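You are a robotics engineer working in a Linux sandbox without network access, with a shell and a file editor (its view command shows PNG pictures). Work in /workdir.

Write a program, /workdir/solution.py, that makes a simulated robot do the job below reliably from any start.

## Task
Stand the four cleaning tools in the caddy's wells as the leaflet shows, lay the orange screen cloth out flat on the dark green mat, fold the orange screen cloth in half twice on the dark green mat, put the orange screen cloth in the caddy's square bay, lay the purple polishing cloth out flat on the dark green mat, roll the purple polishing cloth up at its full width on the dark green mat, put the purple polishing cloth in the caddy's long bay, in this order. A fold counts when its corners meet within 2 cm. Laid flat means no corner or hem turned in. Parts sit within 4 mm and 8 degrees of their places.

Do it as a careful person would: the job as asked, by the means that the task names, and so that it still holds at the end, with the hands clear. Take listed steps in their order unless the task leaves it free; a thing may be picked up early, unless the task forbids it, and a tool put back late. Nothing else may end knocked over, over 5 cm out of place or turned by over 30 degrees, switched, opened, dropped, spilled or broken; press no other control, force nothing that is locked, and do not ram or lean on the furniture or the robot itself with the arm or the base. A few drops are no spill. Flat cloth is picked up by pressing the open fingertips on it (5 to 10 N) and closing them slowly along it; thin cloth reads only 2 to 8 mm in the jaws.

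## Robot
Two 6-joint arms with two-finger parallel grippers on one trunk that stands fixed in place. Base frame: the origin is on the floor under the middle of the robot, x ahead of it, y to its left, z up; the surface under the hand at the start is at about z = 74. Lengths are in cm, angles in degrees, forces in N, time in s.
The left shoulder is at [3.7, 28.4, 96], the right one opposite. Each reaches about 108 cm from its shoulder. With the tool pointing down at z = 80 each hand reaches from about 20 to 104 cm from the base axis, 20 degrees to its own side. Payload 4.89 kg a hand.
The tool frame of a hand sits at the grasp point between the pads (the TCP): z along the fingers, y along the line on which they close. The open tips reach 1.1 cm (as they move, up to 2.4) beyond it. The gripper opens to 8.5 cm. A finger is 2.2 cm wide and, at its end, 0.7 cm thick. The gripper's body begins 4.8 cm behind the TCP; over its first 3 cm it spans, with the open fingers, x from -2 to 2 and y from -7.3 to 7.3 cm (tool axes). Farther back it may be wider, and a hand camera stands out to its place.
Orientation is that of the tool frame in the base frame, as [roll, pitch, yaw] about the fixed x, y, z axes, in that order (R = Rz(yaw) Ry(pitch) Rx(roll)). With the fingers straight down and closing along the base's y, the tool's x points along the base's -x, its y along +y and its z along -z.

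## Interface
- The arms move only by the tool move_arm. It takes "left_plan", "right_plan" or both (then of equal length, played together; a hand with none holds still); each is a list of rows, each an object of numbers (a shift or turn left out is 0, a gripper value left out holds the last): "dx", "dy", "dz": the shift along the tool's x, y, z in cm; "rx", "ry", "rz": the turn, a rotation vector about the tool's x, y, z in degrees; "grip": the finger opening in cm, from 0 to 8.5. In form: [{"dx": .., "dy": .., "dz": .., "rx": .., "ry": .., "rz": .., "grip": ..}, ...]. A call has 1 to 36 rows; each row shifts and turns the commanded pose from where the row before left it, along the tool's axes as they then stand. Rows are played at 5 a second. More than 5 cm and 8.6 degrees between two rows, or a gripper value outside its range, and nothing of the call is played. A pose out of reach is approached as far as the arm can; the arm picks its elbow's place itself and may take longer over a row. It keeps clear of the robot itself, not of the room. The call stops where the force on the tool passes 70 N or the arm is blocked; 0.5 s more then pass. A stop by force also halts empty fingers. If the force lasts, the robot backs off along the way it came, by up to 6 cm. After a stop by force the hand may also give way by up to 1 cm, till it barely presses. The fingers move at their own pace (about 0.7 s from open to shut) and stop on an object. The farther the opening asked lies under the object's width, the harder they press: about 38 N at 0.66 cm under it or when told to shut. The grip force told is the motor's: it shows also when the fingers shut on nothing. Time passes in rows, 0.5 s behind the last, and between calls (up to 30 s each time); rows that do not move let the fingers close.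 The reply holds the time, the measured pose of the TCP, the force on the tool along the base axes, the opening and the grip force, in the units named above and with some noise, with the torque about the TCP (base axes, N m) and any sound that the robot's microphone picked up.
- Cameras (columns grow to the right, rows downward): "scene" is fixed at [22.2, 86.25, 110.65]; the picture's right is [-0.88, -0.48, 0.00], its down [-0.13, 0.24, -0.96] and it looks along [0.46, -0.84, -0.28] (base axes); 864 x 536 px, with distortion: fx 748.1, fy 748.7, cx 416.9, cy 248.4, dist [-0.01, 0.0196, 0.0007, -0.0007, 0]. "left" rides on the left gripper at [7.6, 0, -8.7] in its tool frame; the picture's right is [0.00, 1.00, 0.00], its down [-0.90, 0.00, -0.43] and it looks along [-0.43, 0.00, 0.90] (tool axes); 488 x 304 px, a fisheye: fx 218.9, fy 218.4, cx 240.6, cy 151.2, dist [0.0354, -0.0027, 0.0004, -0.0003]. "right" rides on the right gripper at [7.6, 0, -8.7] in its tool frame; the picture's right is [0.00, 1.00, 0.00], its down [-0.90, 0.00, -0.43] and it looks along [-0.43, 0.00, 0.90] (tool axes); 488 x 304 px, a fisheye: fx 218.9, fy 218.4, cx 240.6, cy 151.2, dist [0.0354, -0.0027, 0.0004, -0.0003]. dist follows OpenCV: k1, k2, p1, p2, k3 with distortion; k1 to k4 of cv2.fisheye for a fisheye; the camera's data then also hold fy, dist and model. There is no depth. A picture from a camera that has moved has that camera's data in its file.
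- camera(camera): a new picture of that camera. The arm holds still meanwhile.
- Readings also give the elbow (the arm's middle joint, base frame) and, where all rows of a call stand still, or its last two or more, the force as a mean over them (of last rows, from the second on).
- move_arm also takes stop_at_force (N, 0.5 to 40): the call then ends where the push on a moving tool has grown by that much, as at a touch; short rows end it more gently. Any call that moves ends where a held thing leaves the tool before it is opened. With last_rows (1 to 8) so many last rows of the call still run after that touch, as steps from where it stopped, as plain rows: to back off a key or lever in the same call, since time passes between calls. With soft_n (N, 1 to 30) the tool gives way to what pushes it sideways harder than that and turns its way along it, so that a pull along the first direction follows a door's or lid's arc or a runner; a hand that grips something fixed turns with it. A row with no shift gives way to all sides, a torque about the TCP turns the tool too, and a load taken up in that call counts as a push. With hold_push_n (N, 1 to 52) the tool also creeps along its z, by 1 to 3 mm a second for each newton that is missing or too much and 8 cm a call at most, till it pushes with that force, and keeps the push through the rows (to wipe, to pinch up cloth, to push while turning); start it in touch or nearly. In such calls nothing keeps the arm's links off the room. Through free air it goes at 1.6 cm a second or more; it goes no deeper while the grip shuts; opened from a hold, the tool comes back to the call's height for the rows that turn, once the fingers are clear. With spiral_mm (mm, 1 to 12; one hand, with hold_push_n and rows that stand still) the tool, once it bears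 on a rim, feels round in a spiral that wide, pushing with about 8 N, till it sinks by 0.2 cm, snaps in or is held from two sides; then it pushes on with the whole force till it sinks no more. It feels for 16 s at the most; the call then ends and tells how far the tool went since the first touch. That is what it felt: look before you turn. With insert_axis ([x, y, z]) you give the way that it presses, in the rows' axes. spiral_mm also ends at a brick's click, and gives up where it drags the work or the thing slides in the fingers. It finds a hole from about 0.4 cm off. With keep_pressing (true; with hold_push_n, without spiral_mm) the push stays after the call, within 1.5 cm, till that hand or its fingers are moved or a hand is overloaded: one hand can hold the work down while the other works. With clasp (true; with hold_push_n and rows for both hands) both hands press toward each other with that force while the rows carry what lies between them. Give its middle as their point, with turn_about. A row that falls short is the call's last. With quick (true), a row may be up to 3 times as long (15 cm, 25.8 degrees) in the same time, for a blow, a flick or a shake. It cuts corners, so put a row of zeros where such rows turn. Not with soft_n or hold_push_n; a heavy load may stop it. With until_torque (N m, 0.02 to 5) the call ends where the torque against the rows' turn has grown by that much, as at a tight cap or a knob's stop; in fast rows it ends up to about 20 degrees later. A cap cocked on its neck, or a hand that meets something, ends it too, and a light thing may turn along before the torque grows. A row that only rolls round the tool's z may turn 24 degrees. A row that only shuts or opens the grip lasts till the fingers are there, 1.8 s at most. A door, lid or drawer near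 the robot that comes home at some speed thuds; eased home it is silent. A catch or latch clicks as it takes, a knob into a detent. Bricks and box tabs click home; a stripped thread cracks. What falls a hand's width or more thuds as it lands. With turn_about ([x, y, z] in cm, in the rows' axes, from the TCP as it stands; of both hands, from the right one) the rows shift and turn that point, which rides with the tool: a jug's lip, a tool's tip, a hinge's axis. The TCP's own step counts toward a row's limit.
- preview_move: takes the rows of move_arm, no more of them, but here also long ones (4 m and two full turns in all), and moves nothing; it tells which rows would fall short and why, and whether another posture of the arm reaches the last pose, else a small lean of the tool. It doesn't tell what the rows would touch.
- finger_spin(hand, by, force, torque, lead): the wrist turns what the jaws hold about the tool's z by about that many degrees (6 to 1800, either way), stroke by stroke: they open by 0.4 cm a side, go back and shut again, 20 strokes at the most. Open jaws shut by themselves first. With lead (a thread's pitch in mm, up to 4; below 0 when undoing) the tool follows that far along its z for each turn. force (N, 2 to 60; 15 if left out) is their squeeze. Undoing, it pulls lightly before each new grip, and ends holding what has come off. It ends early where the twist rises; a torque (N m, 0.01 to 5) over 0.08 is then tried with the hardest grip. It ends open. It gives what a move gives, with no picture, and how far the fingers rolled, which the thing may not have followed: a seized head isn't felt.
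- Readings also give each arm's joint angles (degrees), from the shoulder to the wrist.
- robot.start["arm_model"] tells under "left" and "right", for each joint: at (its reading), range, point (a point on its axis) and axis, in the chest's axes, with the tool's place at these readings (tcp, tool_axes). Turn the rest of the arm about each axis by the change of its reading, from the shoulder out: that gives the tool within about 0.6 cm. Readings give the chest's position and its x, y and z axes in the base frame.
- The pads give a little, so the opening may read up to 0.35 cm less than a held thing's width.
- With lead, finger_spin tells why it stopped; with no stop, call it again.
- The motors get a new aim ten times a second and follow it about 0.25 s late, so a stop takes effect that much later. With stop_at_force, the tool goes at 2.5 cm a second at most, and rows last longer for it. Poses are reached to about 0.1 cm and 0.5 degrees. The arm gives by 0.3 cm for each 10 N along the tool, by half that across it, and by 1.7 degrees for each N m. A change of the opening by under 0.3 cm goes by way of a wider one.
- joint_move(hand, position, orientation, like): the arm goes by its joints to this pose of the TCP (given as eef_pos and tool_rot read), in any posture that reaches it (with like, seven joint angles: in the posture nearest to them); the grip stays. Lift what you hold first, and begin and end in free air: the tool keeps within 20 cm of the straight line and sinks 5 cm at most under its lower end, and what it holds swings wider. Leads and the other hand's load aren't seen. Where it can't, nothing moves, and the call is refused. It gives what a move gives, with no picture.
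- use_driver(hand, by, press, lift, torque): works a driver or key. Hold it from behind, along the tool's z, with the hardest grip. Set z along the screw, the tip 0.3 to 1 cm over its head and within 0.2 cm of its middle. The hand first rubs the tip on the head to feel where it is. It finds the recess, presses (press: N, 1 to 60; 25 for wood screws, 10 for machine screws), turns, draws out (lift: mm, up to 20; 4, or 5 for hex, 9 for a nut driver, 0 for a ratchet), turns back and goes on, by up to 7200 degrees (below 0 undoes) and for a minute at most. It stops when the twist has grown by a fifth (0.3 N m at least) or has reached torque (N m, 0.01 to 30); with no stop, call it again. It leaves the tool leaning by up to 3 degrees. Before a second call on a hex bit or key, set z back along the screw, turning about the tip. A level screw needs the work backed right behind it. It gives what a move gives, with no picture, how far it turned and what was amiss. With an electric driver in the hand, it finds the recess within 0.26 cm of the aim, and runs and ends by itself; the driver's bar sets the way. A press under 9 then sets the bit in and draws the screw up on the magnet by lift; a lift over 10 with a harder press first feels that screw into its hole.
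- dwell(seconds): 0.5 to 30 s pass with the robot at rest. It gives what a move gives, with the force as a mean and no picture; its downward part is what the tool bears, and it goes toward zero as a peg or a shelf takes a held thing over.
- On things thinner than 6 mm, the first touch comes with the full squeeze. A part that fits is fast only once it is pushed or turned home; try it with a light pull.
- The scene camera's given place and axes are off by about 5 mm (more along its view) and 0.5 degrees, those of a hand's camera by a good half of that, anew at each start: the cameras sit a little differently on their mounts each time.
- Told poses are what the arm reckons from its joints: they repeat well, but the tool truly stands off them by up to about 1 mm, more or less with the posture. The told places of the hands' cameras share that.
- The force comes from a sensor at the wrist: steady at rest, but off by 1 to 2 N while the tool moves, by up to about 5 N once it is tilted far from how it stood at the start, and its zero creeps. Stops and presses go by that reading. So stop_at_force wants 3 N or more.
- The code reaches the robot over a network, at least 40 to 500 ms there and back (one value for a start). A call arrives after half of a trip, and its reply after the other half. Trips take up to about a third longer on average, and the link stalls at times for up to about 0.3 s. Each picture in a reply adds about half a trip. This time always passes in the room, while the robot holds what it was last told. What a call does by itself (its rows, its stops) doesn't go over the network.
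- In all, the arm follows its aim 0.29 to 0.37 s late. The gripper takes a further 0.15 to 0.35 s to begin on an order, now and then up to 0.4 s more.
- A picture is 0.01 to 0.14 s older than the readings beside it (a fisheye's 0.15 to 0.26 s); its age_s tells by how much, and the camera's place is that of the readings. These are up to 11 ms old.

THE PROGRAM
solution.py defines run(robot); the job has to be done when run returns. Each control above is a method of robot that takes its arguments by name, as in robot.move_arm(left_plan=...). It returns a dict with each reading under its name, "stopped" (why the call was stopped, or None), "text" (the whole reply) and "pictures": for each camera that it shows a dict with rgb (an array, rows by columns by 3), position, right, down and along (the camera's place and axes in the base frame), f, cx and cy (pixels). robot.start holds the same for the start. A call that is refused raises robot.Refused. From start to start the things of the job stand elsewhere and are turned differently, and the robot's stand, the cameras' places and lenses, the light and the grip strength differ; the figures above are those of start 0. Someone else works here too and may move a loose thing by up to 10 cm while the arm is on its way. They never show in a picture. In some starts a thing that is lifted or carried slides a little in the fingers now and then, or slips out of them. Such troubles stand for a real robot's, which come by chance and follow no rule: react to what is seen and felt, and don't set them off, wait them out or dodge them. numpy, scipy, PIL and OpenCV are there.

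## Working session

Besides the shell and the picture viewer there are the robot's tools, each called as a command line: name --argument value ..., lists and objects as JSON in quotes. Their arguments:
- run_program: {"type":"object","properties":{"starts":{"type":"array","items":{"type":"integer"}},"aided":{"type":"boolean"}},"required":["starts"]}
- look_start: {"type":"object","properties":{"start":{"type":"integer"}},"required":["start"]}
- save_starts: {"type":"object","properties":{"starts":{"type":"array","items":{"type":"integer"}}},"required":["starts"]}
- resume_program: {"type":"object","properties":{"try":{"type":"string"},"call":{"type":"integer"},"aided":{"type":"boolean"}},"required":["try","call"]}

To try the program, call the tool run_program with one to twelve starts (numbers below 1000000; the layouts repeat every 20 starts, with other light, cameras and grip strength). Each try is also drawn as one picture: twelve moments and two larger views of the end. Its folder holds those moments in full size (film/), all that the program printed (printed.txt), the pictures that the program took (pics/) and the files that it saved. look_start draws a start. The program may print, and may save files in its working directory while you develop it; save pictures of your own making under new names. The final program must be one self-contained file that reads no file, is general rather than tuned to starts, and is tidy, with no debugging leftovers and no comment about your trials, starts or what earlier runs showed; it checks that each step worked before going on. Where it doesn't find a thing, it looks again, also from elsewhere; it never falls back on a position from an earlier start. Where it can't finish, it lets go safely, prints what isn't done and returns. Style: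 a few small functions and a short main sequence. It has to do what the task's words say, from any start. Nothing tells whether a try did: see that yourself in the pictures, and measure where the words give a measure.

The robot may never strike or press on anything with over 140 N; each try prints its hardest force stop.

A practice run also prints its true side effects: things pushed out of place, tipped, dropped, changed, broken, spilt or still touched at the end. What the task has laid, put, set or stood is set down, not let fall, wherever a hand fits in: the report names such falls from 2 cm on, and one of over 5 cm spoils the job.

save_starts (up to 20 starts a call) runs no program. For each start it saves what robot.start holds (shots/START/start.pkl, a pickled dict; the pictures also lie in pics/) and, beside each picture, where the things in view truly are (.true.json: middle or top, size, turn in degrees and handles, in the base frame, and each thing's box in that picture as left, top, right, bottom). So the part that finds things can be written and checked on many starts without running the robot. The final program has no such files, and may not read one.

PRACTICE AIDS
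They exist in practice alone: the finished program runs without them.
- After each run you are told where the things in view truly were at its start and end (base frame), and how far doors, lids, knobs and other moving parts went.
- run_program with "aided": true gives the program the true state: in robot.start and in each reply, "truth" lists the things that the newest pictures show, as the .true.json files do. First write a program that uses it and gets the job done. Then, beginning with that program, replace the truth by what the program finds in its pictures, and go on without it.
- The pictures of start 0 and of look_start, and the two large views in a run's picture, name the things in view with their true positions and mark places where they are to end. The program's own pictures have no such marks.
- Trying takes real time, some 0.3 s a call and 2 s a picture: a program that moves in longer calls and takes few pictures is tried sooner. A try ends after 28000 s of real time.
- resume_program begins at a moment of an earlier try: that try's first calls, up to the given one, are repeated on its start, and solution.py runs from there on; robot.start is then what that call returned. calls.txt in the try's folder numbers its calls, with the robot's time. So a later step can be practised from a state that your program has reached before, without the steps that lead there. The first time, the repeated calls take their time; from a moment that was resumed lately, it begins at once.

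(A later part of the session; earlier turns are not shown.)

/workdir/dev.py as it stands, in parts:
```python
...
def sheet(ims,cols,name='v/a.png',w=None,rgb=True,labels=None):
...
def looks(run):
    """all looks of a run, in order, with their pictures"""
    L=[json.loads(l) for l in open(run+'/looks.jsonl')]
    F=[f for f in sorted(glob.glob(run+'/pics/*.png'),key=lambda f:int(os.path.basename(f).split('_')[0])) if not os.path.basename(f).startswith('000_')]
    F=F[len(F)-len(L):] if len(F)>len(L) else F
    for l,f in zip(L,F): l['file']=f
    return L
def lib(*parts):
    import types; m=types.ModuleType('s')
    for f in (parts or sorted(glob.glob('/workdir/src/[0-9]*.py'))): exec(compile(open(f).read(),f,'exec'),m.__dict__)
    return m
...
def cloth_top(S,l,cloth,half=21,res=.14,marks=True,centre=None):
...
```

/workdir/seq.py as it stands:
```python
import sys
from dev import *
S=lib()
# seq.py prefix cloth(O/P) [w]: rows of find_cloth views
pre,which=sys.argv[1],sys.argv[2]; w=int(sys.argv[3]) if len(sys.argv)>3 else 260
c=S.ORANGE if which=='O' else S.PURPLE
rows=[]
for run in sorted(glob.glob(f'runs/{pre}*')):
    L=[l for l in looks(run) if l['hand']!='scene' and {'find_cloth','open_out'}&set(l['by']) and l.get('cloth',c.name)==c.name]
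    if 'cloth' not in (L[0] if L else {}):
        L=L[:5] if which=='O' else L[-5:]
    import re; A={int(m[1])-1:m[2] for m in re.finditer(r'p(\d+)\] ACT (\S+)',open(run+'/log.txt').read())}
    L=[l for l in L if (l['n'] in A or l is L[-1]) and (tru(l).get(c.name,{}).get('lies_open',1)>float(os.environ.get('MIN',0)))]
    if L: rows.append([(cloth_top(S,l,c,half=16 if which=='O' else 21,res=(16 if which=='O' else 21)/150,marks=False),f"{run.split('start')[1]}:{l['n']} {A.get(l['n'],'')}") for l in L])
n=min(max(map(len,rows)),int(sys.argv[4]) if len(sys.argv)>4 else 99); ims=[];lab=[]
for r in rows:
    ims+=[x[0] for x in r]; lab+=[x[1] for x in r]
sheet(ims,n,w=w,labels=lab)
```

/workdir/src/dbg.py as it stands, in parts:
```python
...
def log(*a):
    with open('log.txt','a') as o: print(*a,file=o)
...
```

```bash
cd /workdir && cat dev.py | head -80 && MIN=0.8 python3 seq.py 013 P 300 6 && ls -t v | head -3
```

```text
import json,cv2,numpy as np,glob,os,pickle
def load(p):
    d=json.load(open(p.replace('.png','.json')))
    for k in ('position','right','down','along','dist'): d[k]=np.array(d[k],float)
    d['rgb']=cv2.imread(p)[:,:,::-1].copy(); return d
def proj(pic,P):
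    P=np.asarray(P,float); q=(P-pic['position'])@np.array([pic['right'],pic['down'],pic['along']]).T
    k=pic['dist']
    if pic['model']=='fisheye':
        r=np.hypot(q[...,0],q[...,1])+1e-9; t=np.arctan2(r,q[...,2]); t2=t*t
        s=t*(1+t2*(k[0]+t2*(k[1]+t2*(k[2]+t2*k[3]))))/r; x,y=q[...,0]*s,q[...,1]*s
    else:
        a,b=q[...,0]/q[...,2],q[...,1]/q[...,2]; r=a*a+b*b; s=1+r*(k[0]+r*(k[1]+r*k[4]))
        x=a*s+2*k[2]*a*b+k[3]*(r+2*a*a); y=b*s+k[2]*(r+2*b*b)+2*k[3]*a*b
    return np.stack([pic['cx']+pic['f']*x,pic['cy']+pic['fy']*y],-1)
def top(pic,c,half,z,res=0.05,yaw=0):
    """up = +x, left = +y"""
    g=np.arange(half,-half,-res); X,Y=np.meshgrid(g,g,indexing='ij'); a=np.radians(yaw)
    P=np.stack([c[0]+X*np.cos(a)-Y*np.sin(a),c[1]+X*np.sin(a)+Y*np.cos(a),0*X+z],-1)
    uv=proj(pic,P).astype(np.float32)
    return cv2.remap(pic['rgb'],uv[...,0],uv[...,1],cv2.INTER_CUBIC)
def sheet(ims,cols,name='v/a.png',w=None,rgb=True,labels=None):
    if w: ims=[cv2.resize(i,(w,int(round(i.shape[0]*w/i.shape[1]))),interpolation=cv2.INTER_AREA) for i in ims]
    H=max(i.shape[0] for i in ims);W=max(i.shape[1] for i in ims)
    rows=-(-len(ims)//cols); o=np.zeros((rows*H,cols*W,3),np.uint8)
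    for k,i in enumerate(ims):
        if i.ndim==2: i=np.dstack([i]*3)
        o[k//cols*H:k//cols*H+i.shape[0],k%cols*W:k%cols*W+i.shape[1]]=i
        if labels: cv2.putText(o,str(labels[k]),(k%cols*W+W//6,k//cols*H+H//2),0,.42,(255,255,255),1,cv2.LINE_AA)
    cv2.imwrite(name,o[:,:,::-1] if rgb else o)
def looks(run):
    """all looks of a run, in order, with their pictures"""
    L=[json.loads(l) for l in open(run+'/looks.jsonl')]
    F=[f for f in sorted(glob.glob(run+'/pics/*.png'),key=lambda f:int(os.path.basename(f).split('_')[0])) if not os.path.basename(f).startswith('000_')]
    F=F[len(F)-len(L):] if len(F)>len(L) else F
    for l,f in zip(L,F): l['file']=f
    return L
def lib(*parts):
    import types; m=types.ModuleType('s')
    for f in (parts or sorted(glob.glob('/workdir/src/[0-9]*.py'))): exec(compile(open(f).read(),f,'exec'),m.__dict__)
    return m
def view(S,l,mount=None):
    return S.View(load(l['file']),np.array(l['mount']) if mount is None else mount,S.Pose(np.array(l['pos']),S.Rotation.from_euler('xyz',l['rot'],degrees=True),l['width']))
def u8(v): return np.clip(v.rgb,0,255).astype(np.uint8)
def tru(l): return {t['name']:t for t in l['truth'] or []}
np.set_printoptions(precision=2,suppress=True,linewidth=200)
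def cloth_top(S,l,cloth,half=21,res=.14,marks=True,centre=None):
    v=view(S,l); P,whole=S.spot_cloth(v,cloth); c=centre if centre is not None else (S.middle_of(P) if P is not None else v.eye[:2])
    G=S.grid(c,half,res)[::-1,::-1]; im=np.clip(S.sample(v.rgb,v.pixels(S.at(G,74.2)))*(1.1 if cloth is S.ORANGE else 1.5),0,255).astype(np.uint8)
    px=lambda p:tuple(np.round(((c+half-np.array(p)[:2])/res)[::-1]).astype(int).tolist())
    if marks and P is not None:
        for p in P[::3]: cv2.circle(im,px(p),0,(255,255,255))
        if S.area(P)>.6*np.prod(cloth.size):
            K=S.spread_corners(P,cloth.size); cv2.polylines(im,[np.array([px(k) for k in K])],True,(255,255,0))
    t=tru(l).get(cloth.name)
    if t:
        for k in t['own_corners']: cv2.circle(im,px(k),2,(0,255,0),-1)
    return im
a.png
b.png
M.pkl
```

View /workdir/v/a.png

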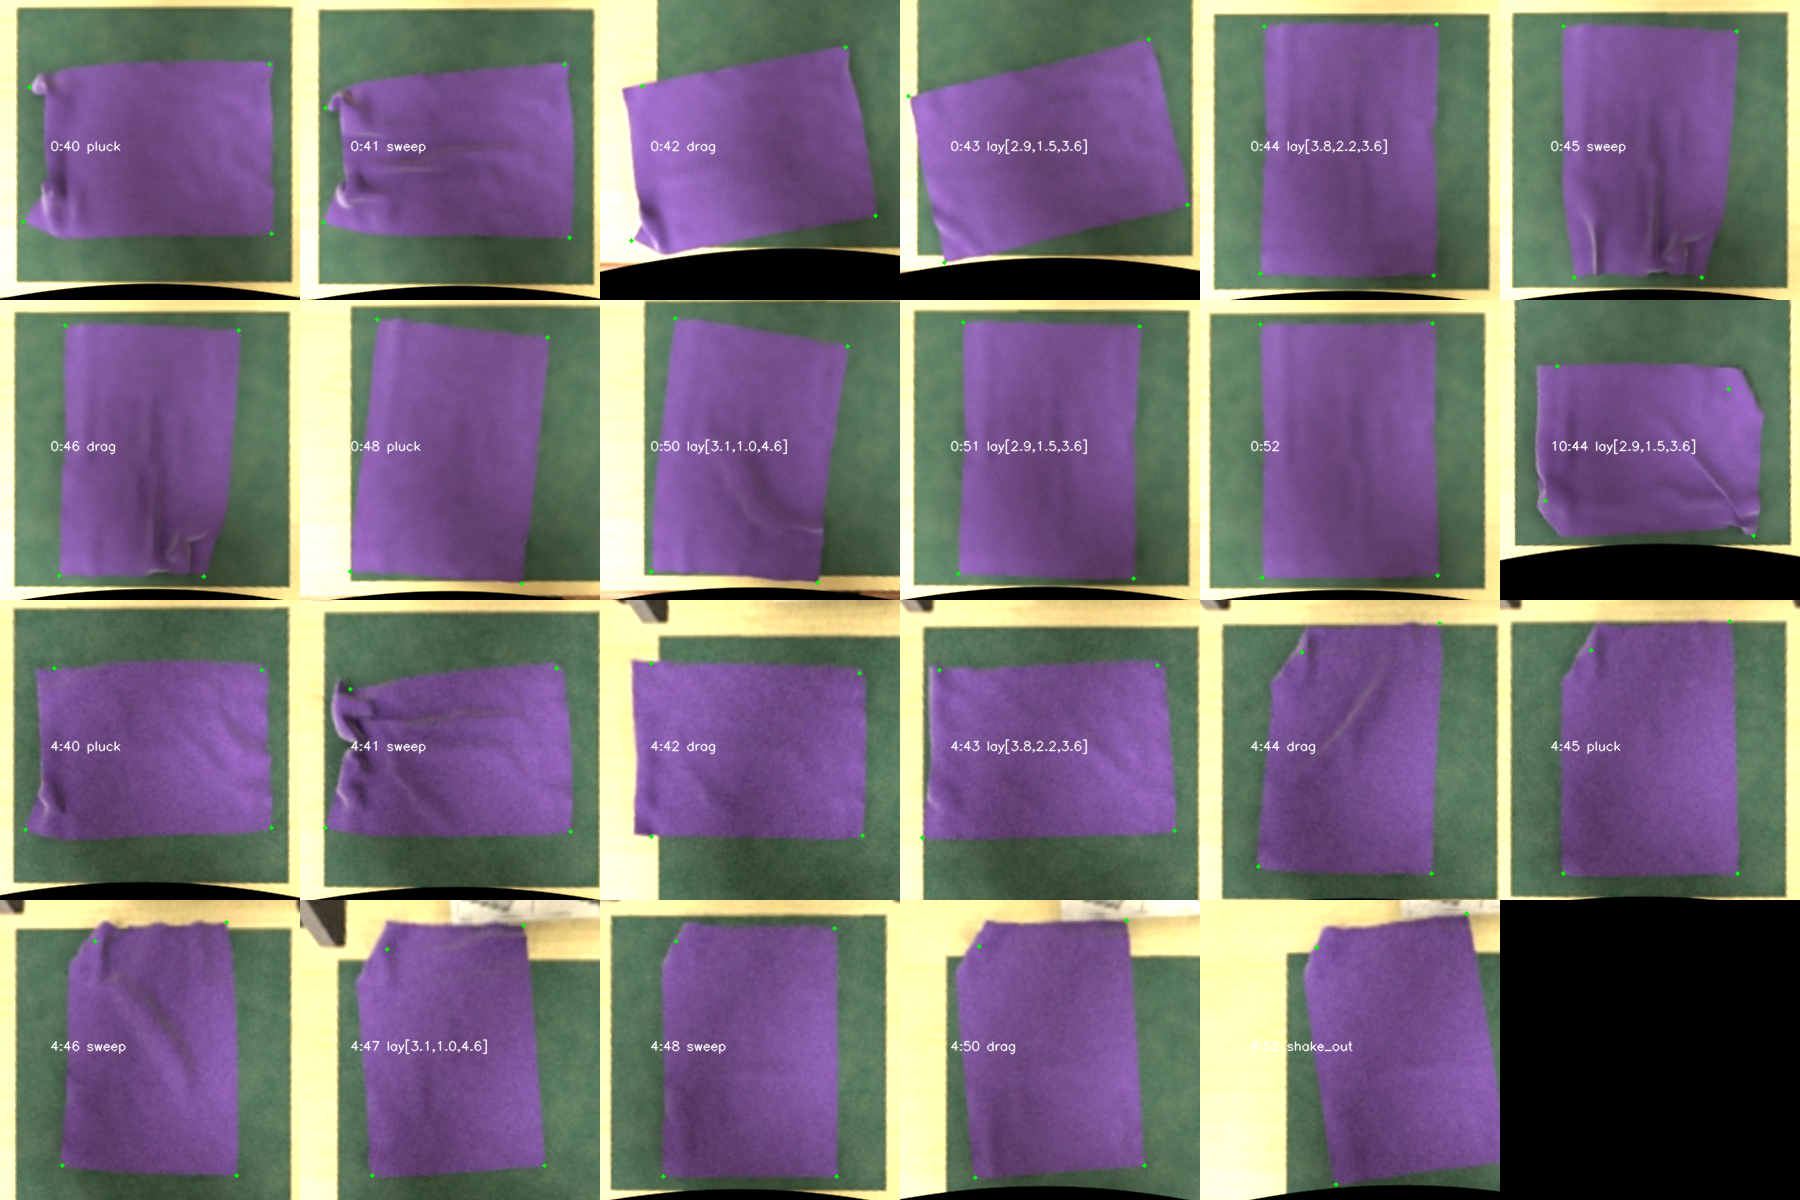

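```bash
cd /workdir && cp v/a.png v/b.png && MIN=0.0 python3 seq.py 013 O 230 8 && cp v/a.png v/c.png && cp v/b.png v/a.png
```

```text
(no output)
```

View /workdir/v/c.png

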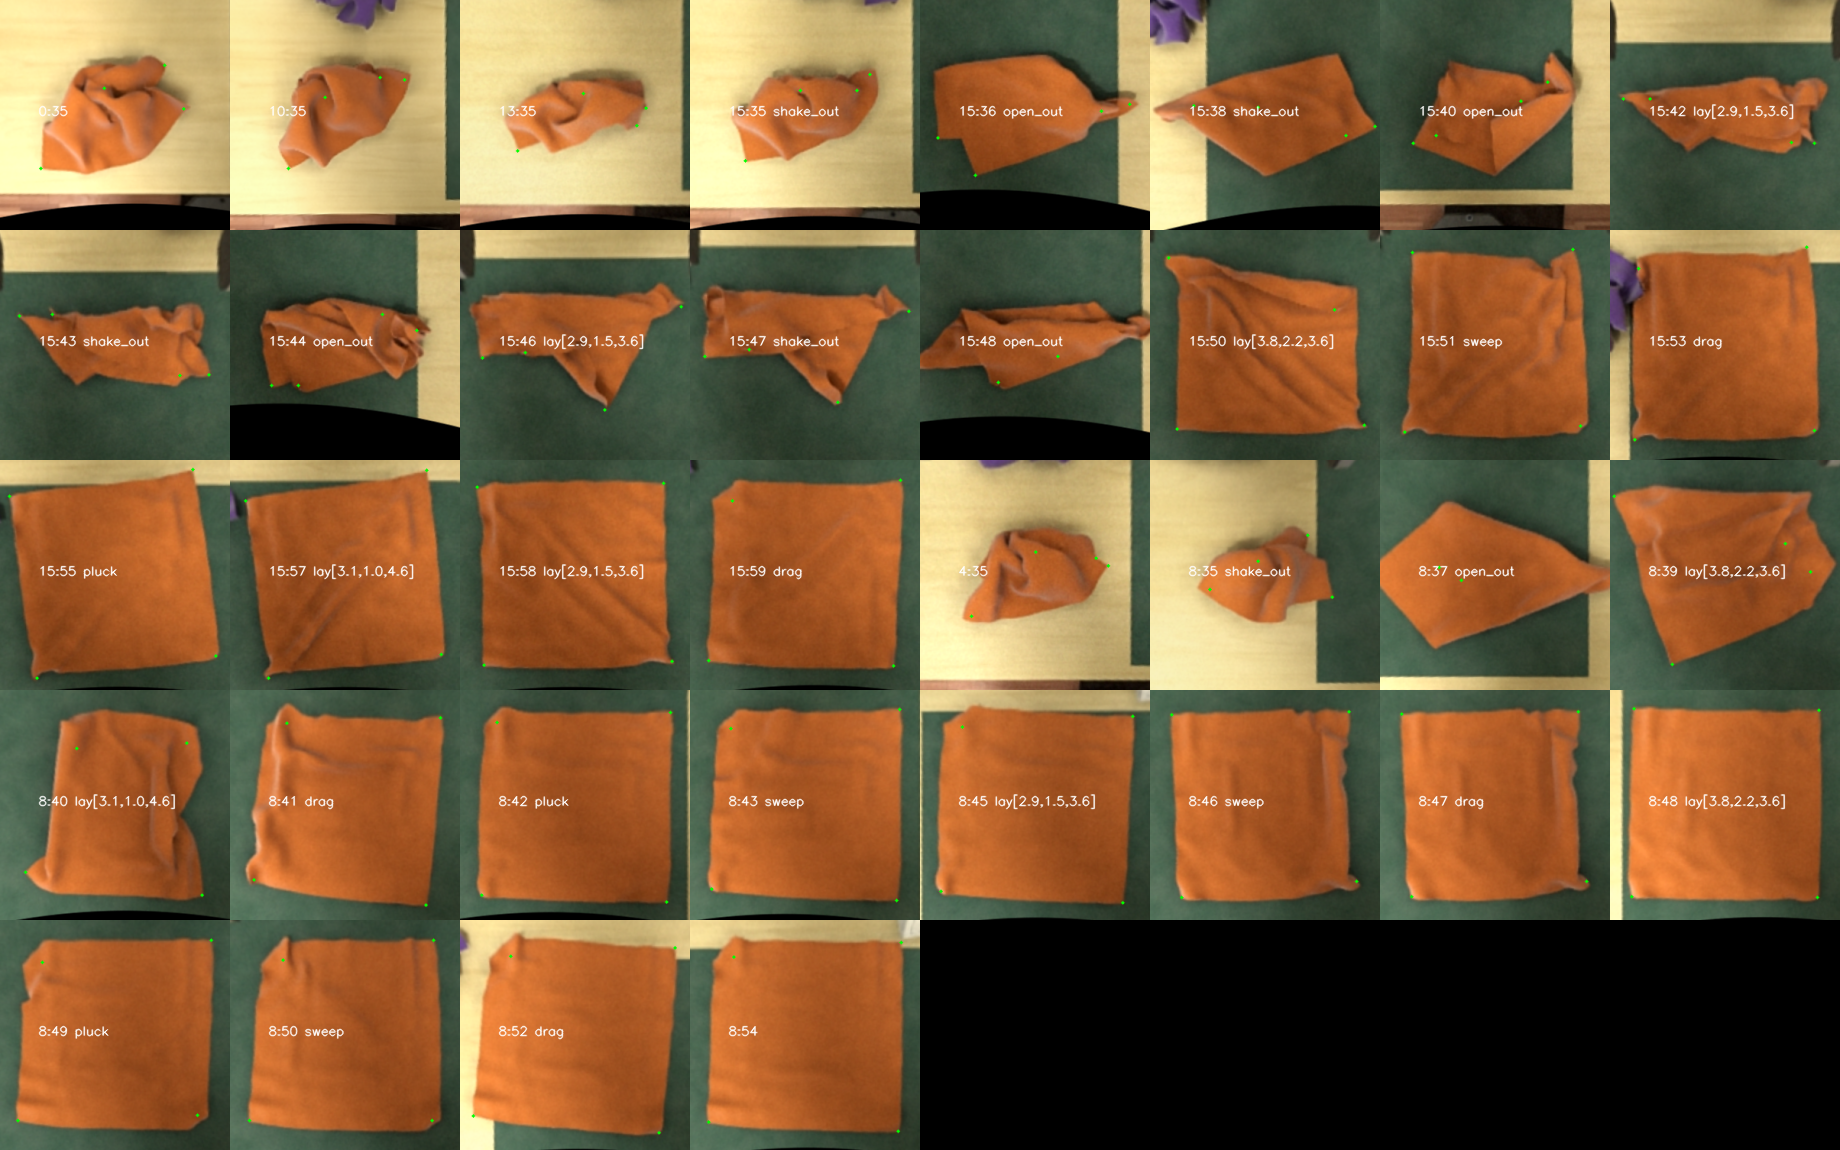

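```bash
cd /workdir && cat > seq2.py <<'E'
import sys,re
from dev import *
S=lib()
# seq2.py run cloth w cols [from] [to]: all cloth looks
run='runs/'+sys.argv[1]; c=S.ORANGE if sys.argv[2]=='O' else S.PURPLE; w=int(sys.argv[3]); n=int(sys.argv[4])
a=int(sys.argv[5]) if len(sys.argv)>5 else 0; b=int(sys.argv[6]) if len(sys.argv)>6 else 999
A={int(m[1])-1:m[2] for m in re.finditer(r'p(\d+)\] ACT (\S+)',open(run+'/log.txt').read())}
L=[l for l in looks(run) if l['hand']!='scene' and l.get('cloth')==c.name and a<=l['n']<=b]
h=17 if c is S.ORANGE else 22
sheet([cloth_top(S,l,c,half=h,res=h/150,marks=False) for l in L],n,w=w,labels=[f"{l['n']} {A.get(l['n'],'')}" for l in L])
E
python3 seq2.py 013_start10 P 230 8; cp v/a.png v/b.png; python3 seq2.py 013_start13 P 230 8;  for s in 10 13; do grep -E "pinched|ACT" runs/013_start$s/log.txt | python3 -c "
import sys,re
o=''
for l in sys.stdin:
    if 'ACT' in l: o+=' | '+str(int(re.search(r'p(\d+)\]',l)[1])-1)+l.split('ACT')[1][:4]
    else: o+=' '+','.join(re.findall(r'\], ([\d.-]+)\)',l))
print(o)"; done
```

```text
 1.05 0.93 | 36 sha 0.21 | 37 ope 0.24 0.6 | 39 sha 0.75 | 40 ope 0.45 1.05 | 42 lay 0.48,0.24 | 43 lay 0.24,0.24 | 44 lay 0.63,0.39 | 45 lay 0.09,0.24 | 46 lay 0.45,0.27 | 47 lay 0.21,0.48 | 48 sha 0.6 | 49 ope 0.39 0.24 | 51 sha 0.39 | 52 ope 0.36 0.57 | 54 sha 0.36 | 55 ope 0.27 0.21 | 57 sha 0.24
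 1.05 1.08 | 36 sha 0.41 | 37 ope 0.0 | 38 lay 0.11,0.0 | 39 sha 0.0 | 40 ope 0.24 0.41 | 42 sha 0.32 | 43 ope 0.27 0.43 | 45 sha 0.24 | 46 ope 0.32 0.35 | 48 lay 0.32,0.41 | 49 sha 0.24 | 50 ope 0.32 0.16 | 52 sha 0.49 | 53 ope 1.05 0.19 | 55 sha 0.43 | 56 ope 0.51 0.68 | 58 sha 0.51
```

View /workdir/v/b.png

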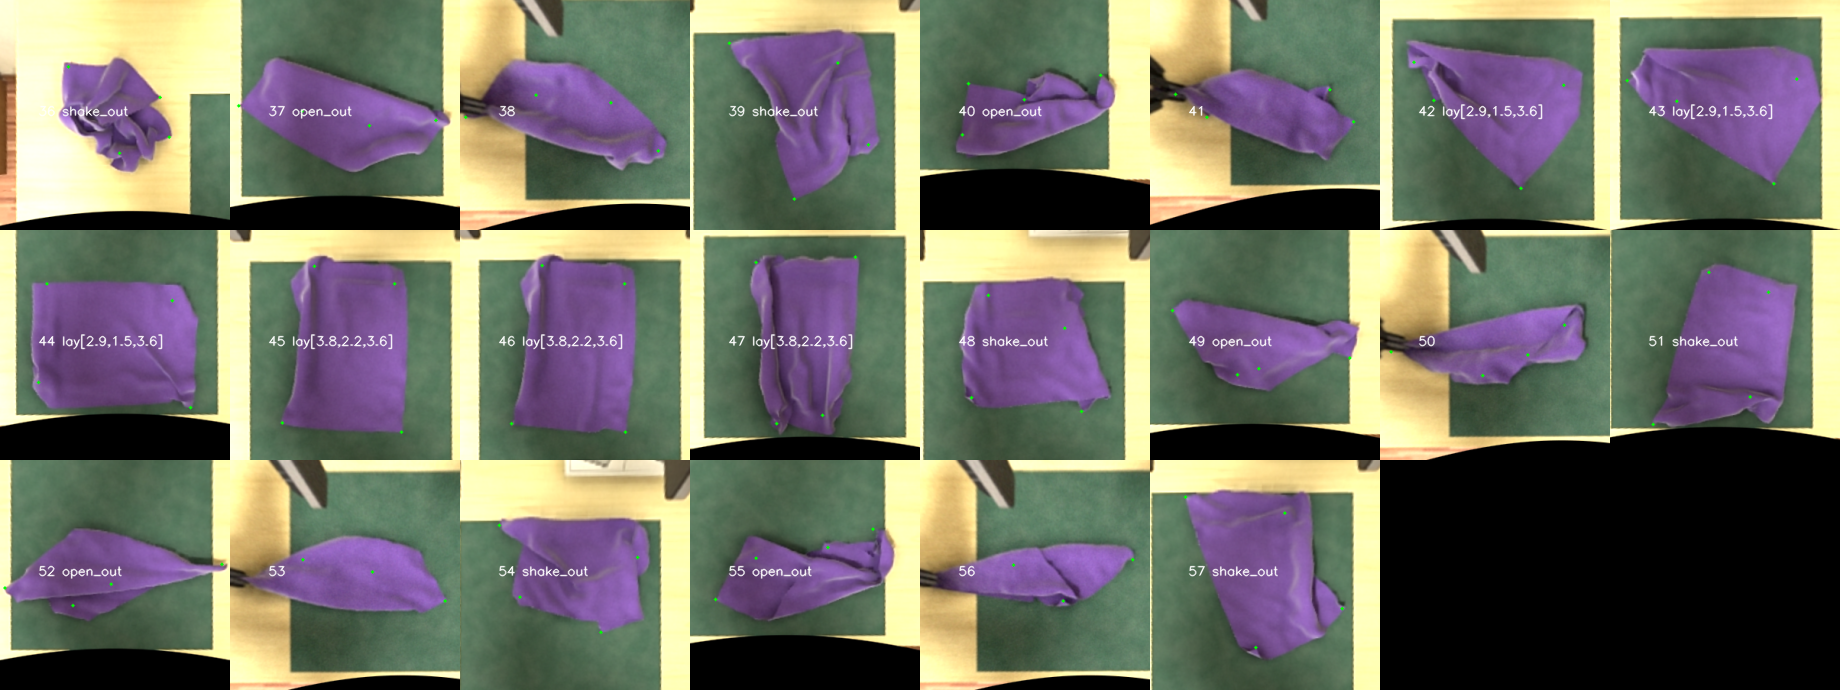

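View /workdir/v/a.png

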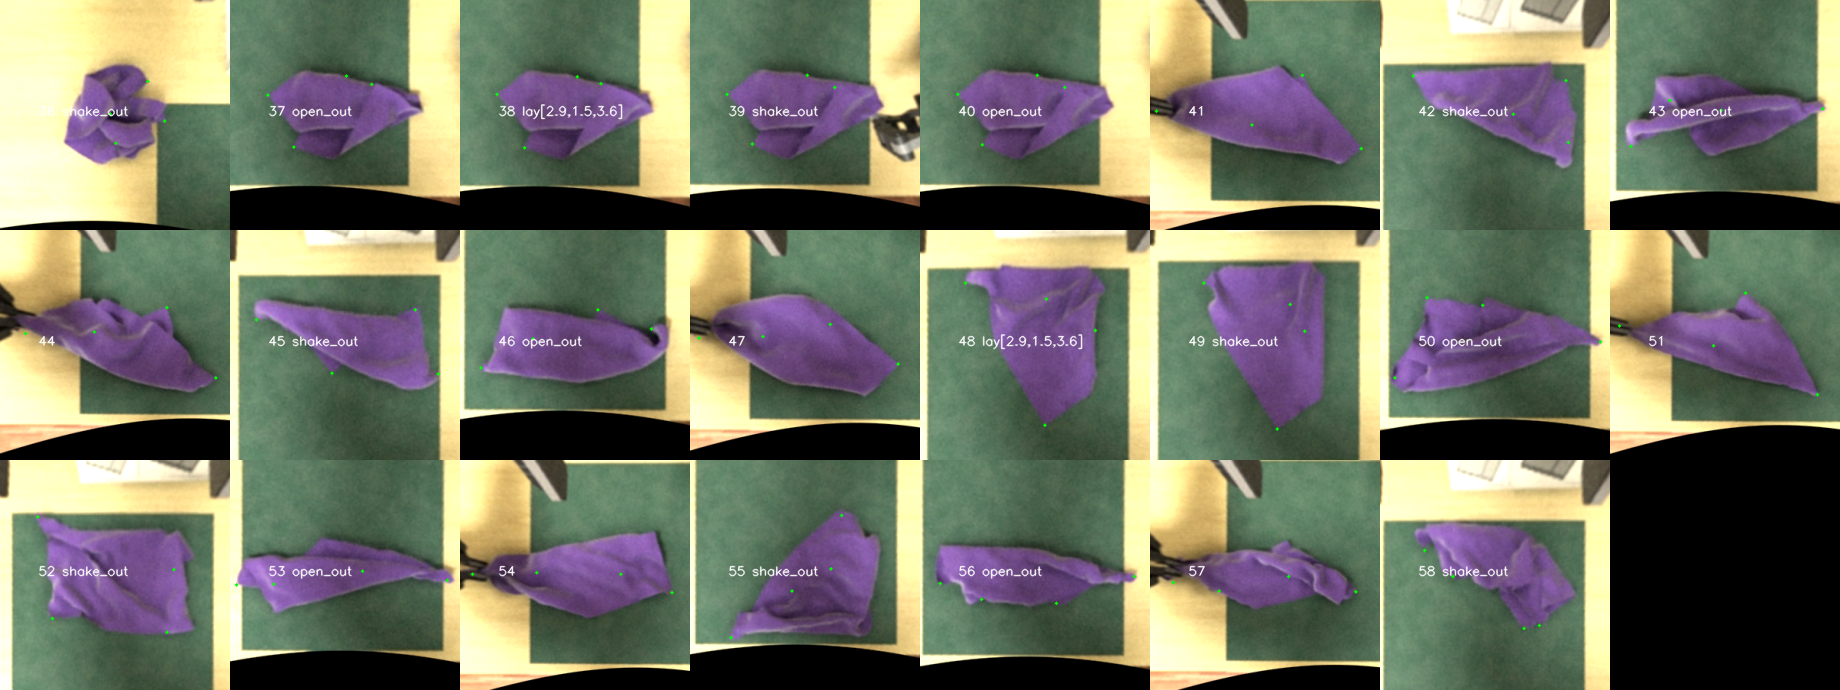

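```bash
cd /workdir && cat src/40_tools.py | sed -n 1,110p; cat fake.py t1.py b.sh hang.py; grep -n "tip_reach" -A4 src/20_view.py | head -20; grep -nE "^ *[0-9]+" runs/013_start8/calls.txt | awk '$0 ~ / 56[0-9]\./' | cut -c1-120; tail -2 runs/013_start0/calls.txt | cut -c1-150
```

```text
# ---------------------------------------------------------------- looking round

def spare_reach(hand, pos, rot):
    """How much farther the arm could stretch at this pose; negative if it doesn't get there."""
    axes = rot.as_matrix()
    wrist = pos - 24.2 * axes[:, 2] - at(BASE[hand], 96)
    azimuth = bearing(wrist) + SIDE[hand] * np.degrees(np.arcsin(12.3 / max(np.hypot(*wrist[:2]), 13)))
    across = at(heading(azimuth + 90), 0)
    link = unit(np.cross(axes[:, 2], across))
    if link @ axes[:, 0] > 0.97:            # the last joint is at its end
        return -10.0
    return 81.0 - np.linalg.norm(wrist - across * (wrist @ across) - 10 * link)


def reachable(hand, pos, rot):
    """The pose, drawn towards the arm's base as far as it takes to reach it."""
    pos = np.array(pos, float)
    for _ in range(40):
        if spare_reach(hand, pos, rot) > 1:
            break
        pos[:2] -= unit(pos[:2] - BASE[hand])
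    return Pose(pos, rot)


def travel(rig, goals, height=TRAVEL):
    """Takes hands up, across and down to their poses."""
    paths = {}
    for hand, goal in goals.items():
        start = rig.pos(hand)
        paths[hand] = [Pose(at(start, max(start[2], height))),
                       Pose(at(goal.pos, max(goal.pos[2], height)), goal.rot, goal.grip), Pose(goal.pos)]
    return rig.move(paths)


def resting(hand, mat):
    return Pose(at(mat.centre + [-8, 42 * SIDE[hand]], TABLE + 30), facing(), OPEN)


def look_from(rig, hand, xy, height, yaw=0.0, lean=10.0):
    travel(rig, {hand: reachable(hand, at(xy, TABLE + height), facing(yaw, lean))._replace(grip=OPEN)})
    return rig.look(hand)


def survey(rig):
    """Finds the mat and trues the hand cameras on its edges. Gives its frame and the views taken."""
    rough = None
    for fallback in ((62, 0), (50, -12), (75, 12), (50, 12), (75, -12)):
        seen = np.vstack([view.patch(largest(green(view))) for view in map(rig.look, HANDS)])
        middle = np.percentile(seen, [2, 98], axis=0).mean(0) if len(seen) > 2000 else np.array(fallback, float)
        travel(rig, {"left": resting("left", Frame(middle, 0)),
                     "right": Pose(at(middle - [0, 8], TABLE + 38), facing(0, 10), OPEN)})
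        views = {hand: [rig.look(hand)] for hand in HANDS}
        rough = spot_mat(views["right"][0])
        if rough:
            break
    if not rough:
        raise Failed("the mat was not found")
    for x, y, height, yaw, lean in ((-9, 19, 22, -25, 0), (12, 20, 23, 35, 15), (0, 28, 26, -75, 5)):
        travel(rig, {h: reachable(h, at(rough[0].centre + [x, y * SIDE[h]], TABLE + height), facing(yaw * SIDE[h], lean))
                     for h in HANDS})
        for hand in HANDS:
            views[hand].append(rig.look(hand))
    rig.mount, mat, _ = calibrate(views, *rough)
    return mat, views["right"] + views["left"]


def find_caddy(rig, near):
    """The caddy's frame, from a view of the right hand straight over it."""
    for shift in ((0, 0), (0, 0), (-12, 0), (12, 0), (0, -15), (0, 15)):
        caddy = spot_caddy(look_from(rig, "right", np.add(near, shift), 26), np.add(near, shift))
        if caddy and dist(caddy.centre, np.add(near, shift)) > 8:
            caddy = spot_caddy(look_from(rig, "right", caddy.centre, 26), caddy.centre)
        if caddy:
            return caddy
    raise Failed("the caddy was not found")


# ---------------------------------------------------------------- standing the tools in their wells

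CARRY = 14.3                 # a carried tool's foot is this high over the table, above the other tools


def hand_balls(opening):
    """Balls (x, y, z, radius in the tool frame) that enclose the fingers, the gripper and its camera."""
    half, tip = opening / 2, tip_reach(opening)
    fingers = [(0, half + 0.6, tip - 1.2, 1.2), (0, half + 0.8, tip - 3, 1.4), (0, half + 1.8, -2.8, 1.9),
               (0, half / 2 + 3.4, -6.5, 2.1)]
    return np.array(fingers + [(x, -y, z, r) for x, y, z, r in fingers]
                    + [(0, 0, -11, 4.3), (0, 0, -16, 4.5), (0, 0, -22, 5.5), (8.3, 0, -10.2, 2.8)])


def tool_balls(tool, stance):
    return np.array([(*(stance.foot + height * stance.axis), radius) for _, profile in tool.parts
                     for height, radius in [*profile, np.mean(profile, 0)]])


def clearance(pose, obstacles):
    """The gap between the hand at a pose and the nearest of some balls."""
    balls = hand_balls(pose.grip)
    middles = pose.pos + pose.rot.apply(balls[:, :3])
    return np.min(dist(middles[:, None], obstacles[:, :3]) - balls[:, 3:] - obstacles[:, 3], initial=9.0)


def best_turn(hand, point, rot, opening, obstacles):
    """The roomiest way to hold the hand, turned about the vertical, at a point and above it; and its merit."""
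    def merit(turn):
        pose = Pose(point, Rotation.from_euler("z", turn, degrees=True) * rot, opening)
        room = min(clearance(pose._replace(pos=point + UP * rise), obstacles) for rise in (0, 3))
        reach = min(spare_reach(hand, point + UP * rise, pose.rot) for rise in (0, CARRY))
        yaw = abs(lean_and_yaw(pose.rot)[3])
"""kinematic stand-in for the robot: checks that rows are legal and code runs"""
import numpy as np
from scipy.spatial.transform import Rotation as R
class Fake:
    class Refused(Exception): pass
    def __init__(s):
        s.p={'left':np.array([60,19,103.]),'right':np.array([53,-17,103.])}; s.r={h:R.from_euler('y',180,degrees=True) for h in s.p}; s.g={h:8.5 for h in s.p}; s.t=0; s.start=s.st(); s.trace=[]
    def st(s):
        d=dict(clock=s.t,stopped=None,text='clock')
        for h in s.p: d.update({h+'_eef_pos':s.p[h].tolist(),h+'_tool_rot':s.r[h].as_euler('xyz',degrees=True).tolist(),h+'_grip_width':max(s.g[h],.24),h+'_grip_force':0,h+'_contact_force':[0,0,0]})
        return d
    def dwell(s,seconds): s.t+=seconds; return s.st()
    def move_arm(s,left_plan=None,right_plan=None,**o):
        if left_plan and right_plan: assert len(left_plan)==len(right_plan)
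        for h,P in (('left',left_plan),('right',right_plan)):
            for r in P or []:
                d=np.array([r.get(k,0) for k in('dx','dy','dz')]); w=np.array([r.get(k,0) for k in('rx','ry','rz')],float)
                q=3 if o.get('quick') else 1
                assert np.linalg.norm(d)<=5*q and np.linalg.norm(w)<=8.6*q and 0<=r.get('grip',0)<=8.5,(r,)
                assert all(type(x) in (int,float) for x in r.values()),r
                s.p[h]=s.p[h]+s.r[h].apply(d); s.r[h]=s.r[h]*R.from_rotvec(w,degrees=True); s.g[h]=r.get('grip',s.g[h]); s.trace.append((h,s.p[h],s.r[h],s.g[h]))
        s.t+=len(left_plan or right_plan)/5+.7
        return s.st()
from dev import *
from fake import Fake
S=lib(*sorted(glob.glob('src/[0-9]*.py')),'src/dbg.py','src/main_t.py'); S.log=lambda *a:print(*a[2:3],end=' ') if 'ACT' in a[1:2] else 0
L=looks('runs/010_start8'); mat=S.Frame(np.array([59.8,7]),0)
rig=S.Rig(Fake()); it=iter([35,36,37,39]+[47]*30); S.TESTS[:]=S.ALL
S.Rig.look=lambda self,h: None if h=='scene' else view(S,L[next(it)])
S.lay_flat(rig,S.ORANGE,mat,mat.centre+[-7,30],16); print(S.TESTS,min(S.spare_reach(h,p,r) for h,p,r,g in rig.robot.trace))
cd /workdir; cat src/[0-9]*.py src/dbg.py src/${1:-main_t}.py > solution.py; python3 -c "import ast;ast.parse(open('/workdir/solution.py').read())"
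from dev import *
import sys
S=lib()
ims=[];lab=[]
for a in sys.argv[2:]:
    s,ns=a.split(':'); run=f'runs/{sys.argv[1]}_start{s}'; L=looks(run)
    for n in ns.split(','):
        l=L[int(n)]; p=load(l['file']); t=tru(l).get(l['cloth'])
        im=np.clip(p['rgb']*1.3,0,255).astype(np.uint8)
        u,v=proj(p,t['centre']).astype(int); u=min(max(u,115),749); v=min(max(v,140),396)
        ims.append(im[v-140:v+140,u-115:u+115]); lab.append(f"{s}:{n}")
sheet(ims,6,labels=lab)
6:def tip_reach(opening):
7-    """How far the fingertips reach beyond the TCP."""
8-    return np.interp(opening, [0, 2, 4, 6, 8.5], [2.4, 2.35, 2.15, 1.8, 1.1])
9-
10-
--
62:        gap, tip = opening / 2 - 0.1, tip_reach(opening) + 0.1
63-        hidden = np.zeros(self.picture["rgb"].shape[:2], np.uint8)
64-        finger = [(1.25, gap, tip), (1.25, gap + 1.5, tip), (1.25, gap, tip - 4), (1.25, gap + 1.9, tip - 4)]
65-        links = [(1.7, gap, tip - 3.8), (1.7, gap + 3.3, tip - 4.2), (2.1, 0.6, -7), (2.1, gap + 3.6, -8)]
66-        body = [(3.2, 0, -5.7), (3.2, 4, -5.7), (1, 0, -5.7), (1, 4, -5.7), (4, 0, -9), (4, 4, -9)]
234:234 562.7 s move_arm
235:235 564.0 s dwell
236:236 564.4 s camera
237:237 568.9 s move_arm
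283 680.3 s dwell
284 680.5 s camera
```

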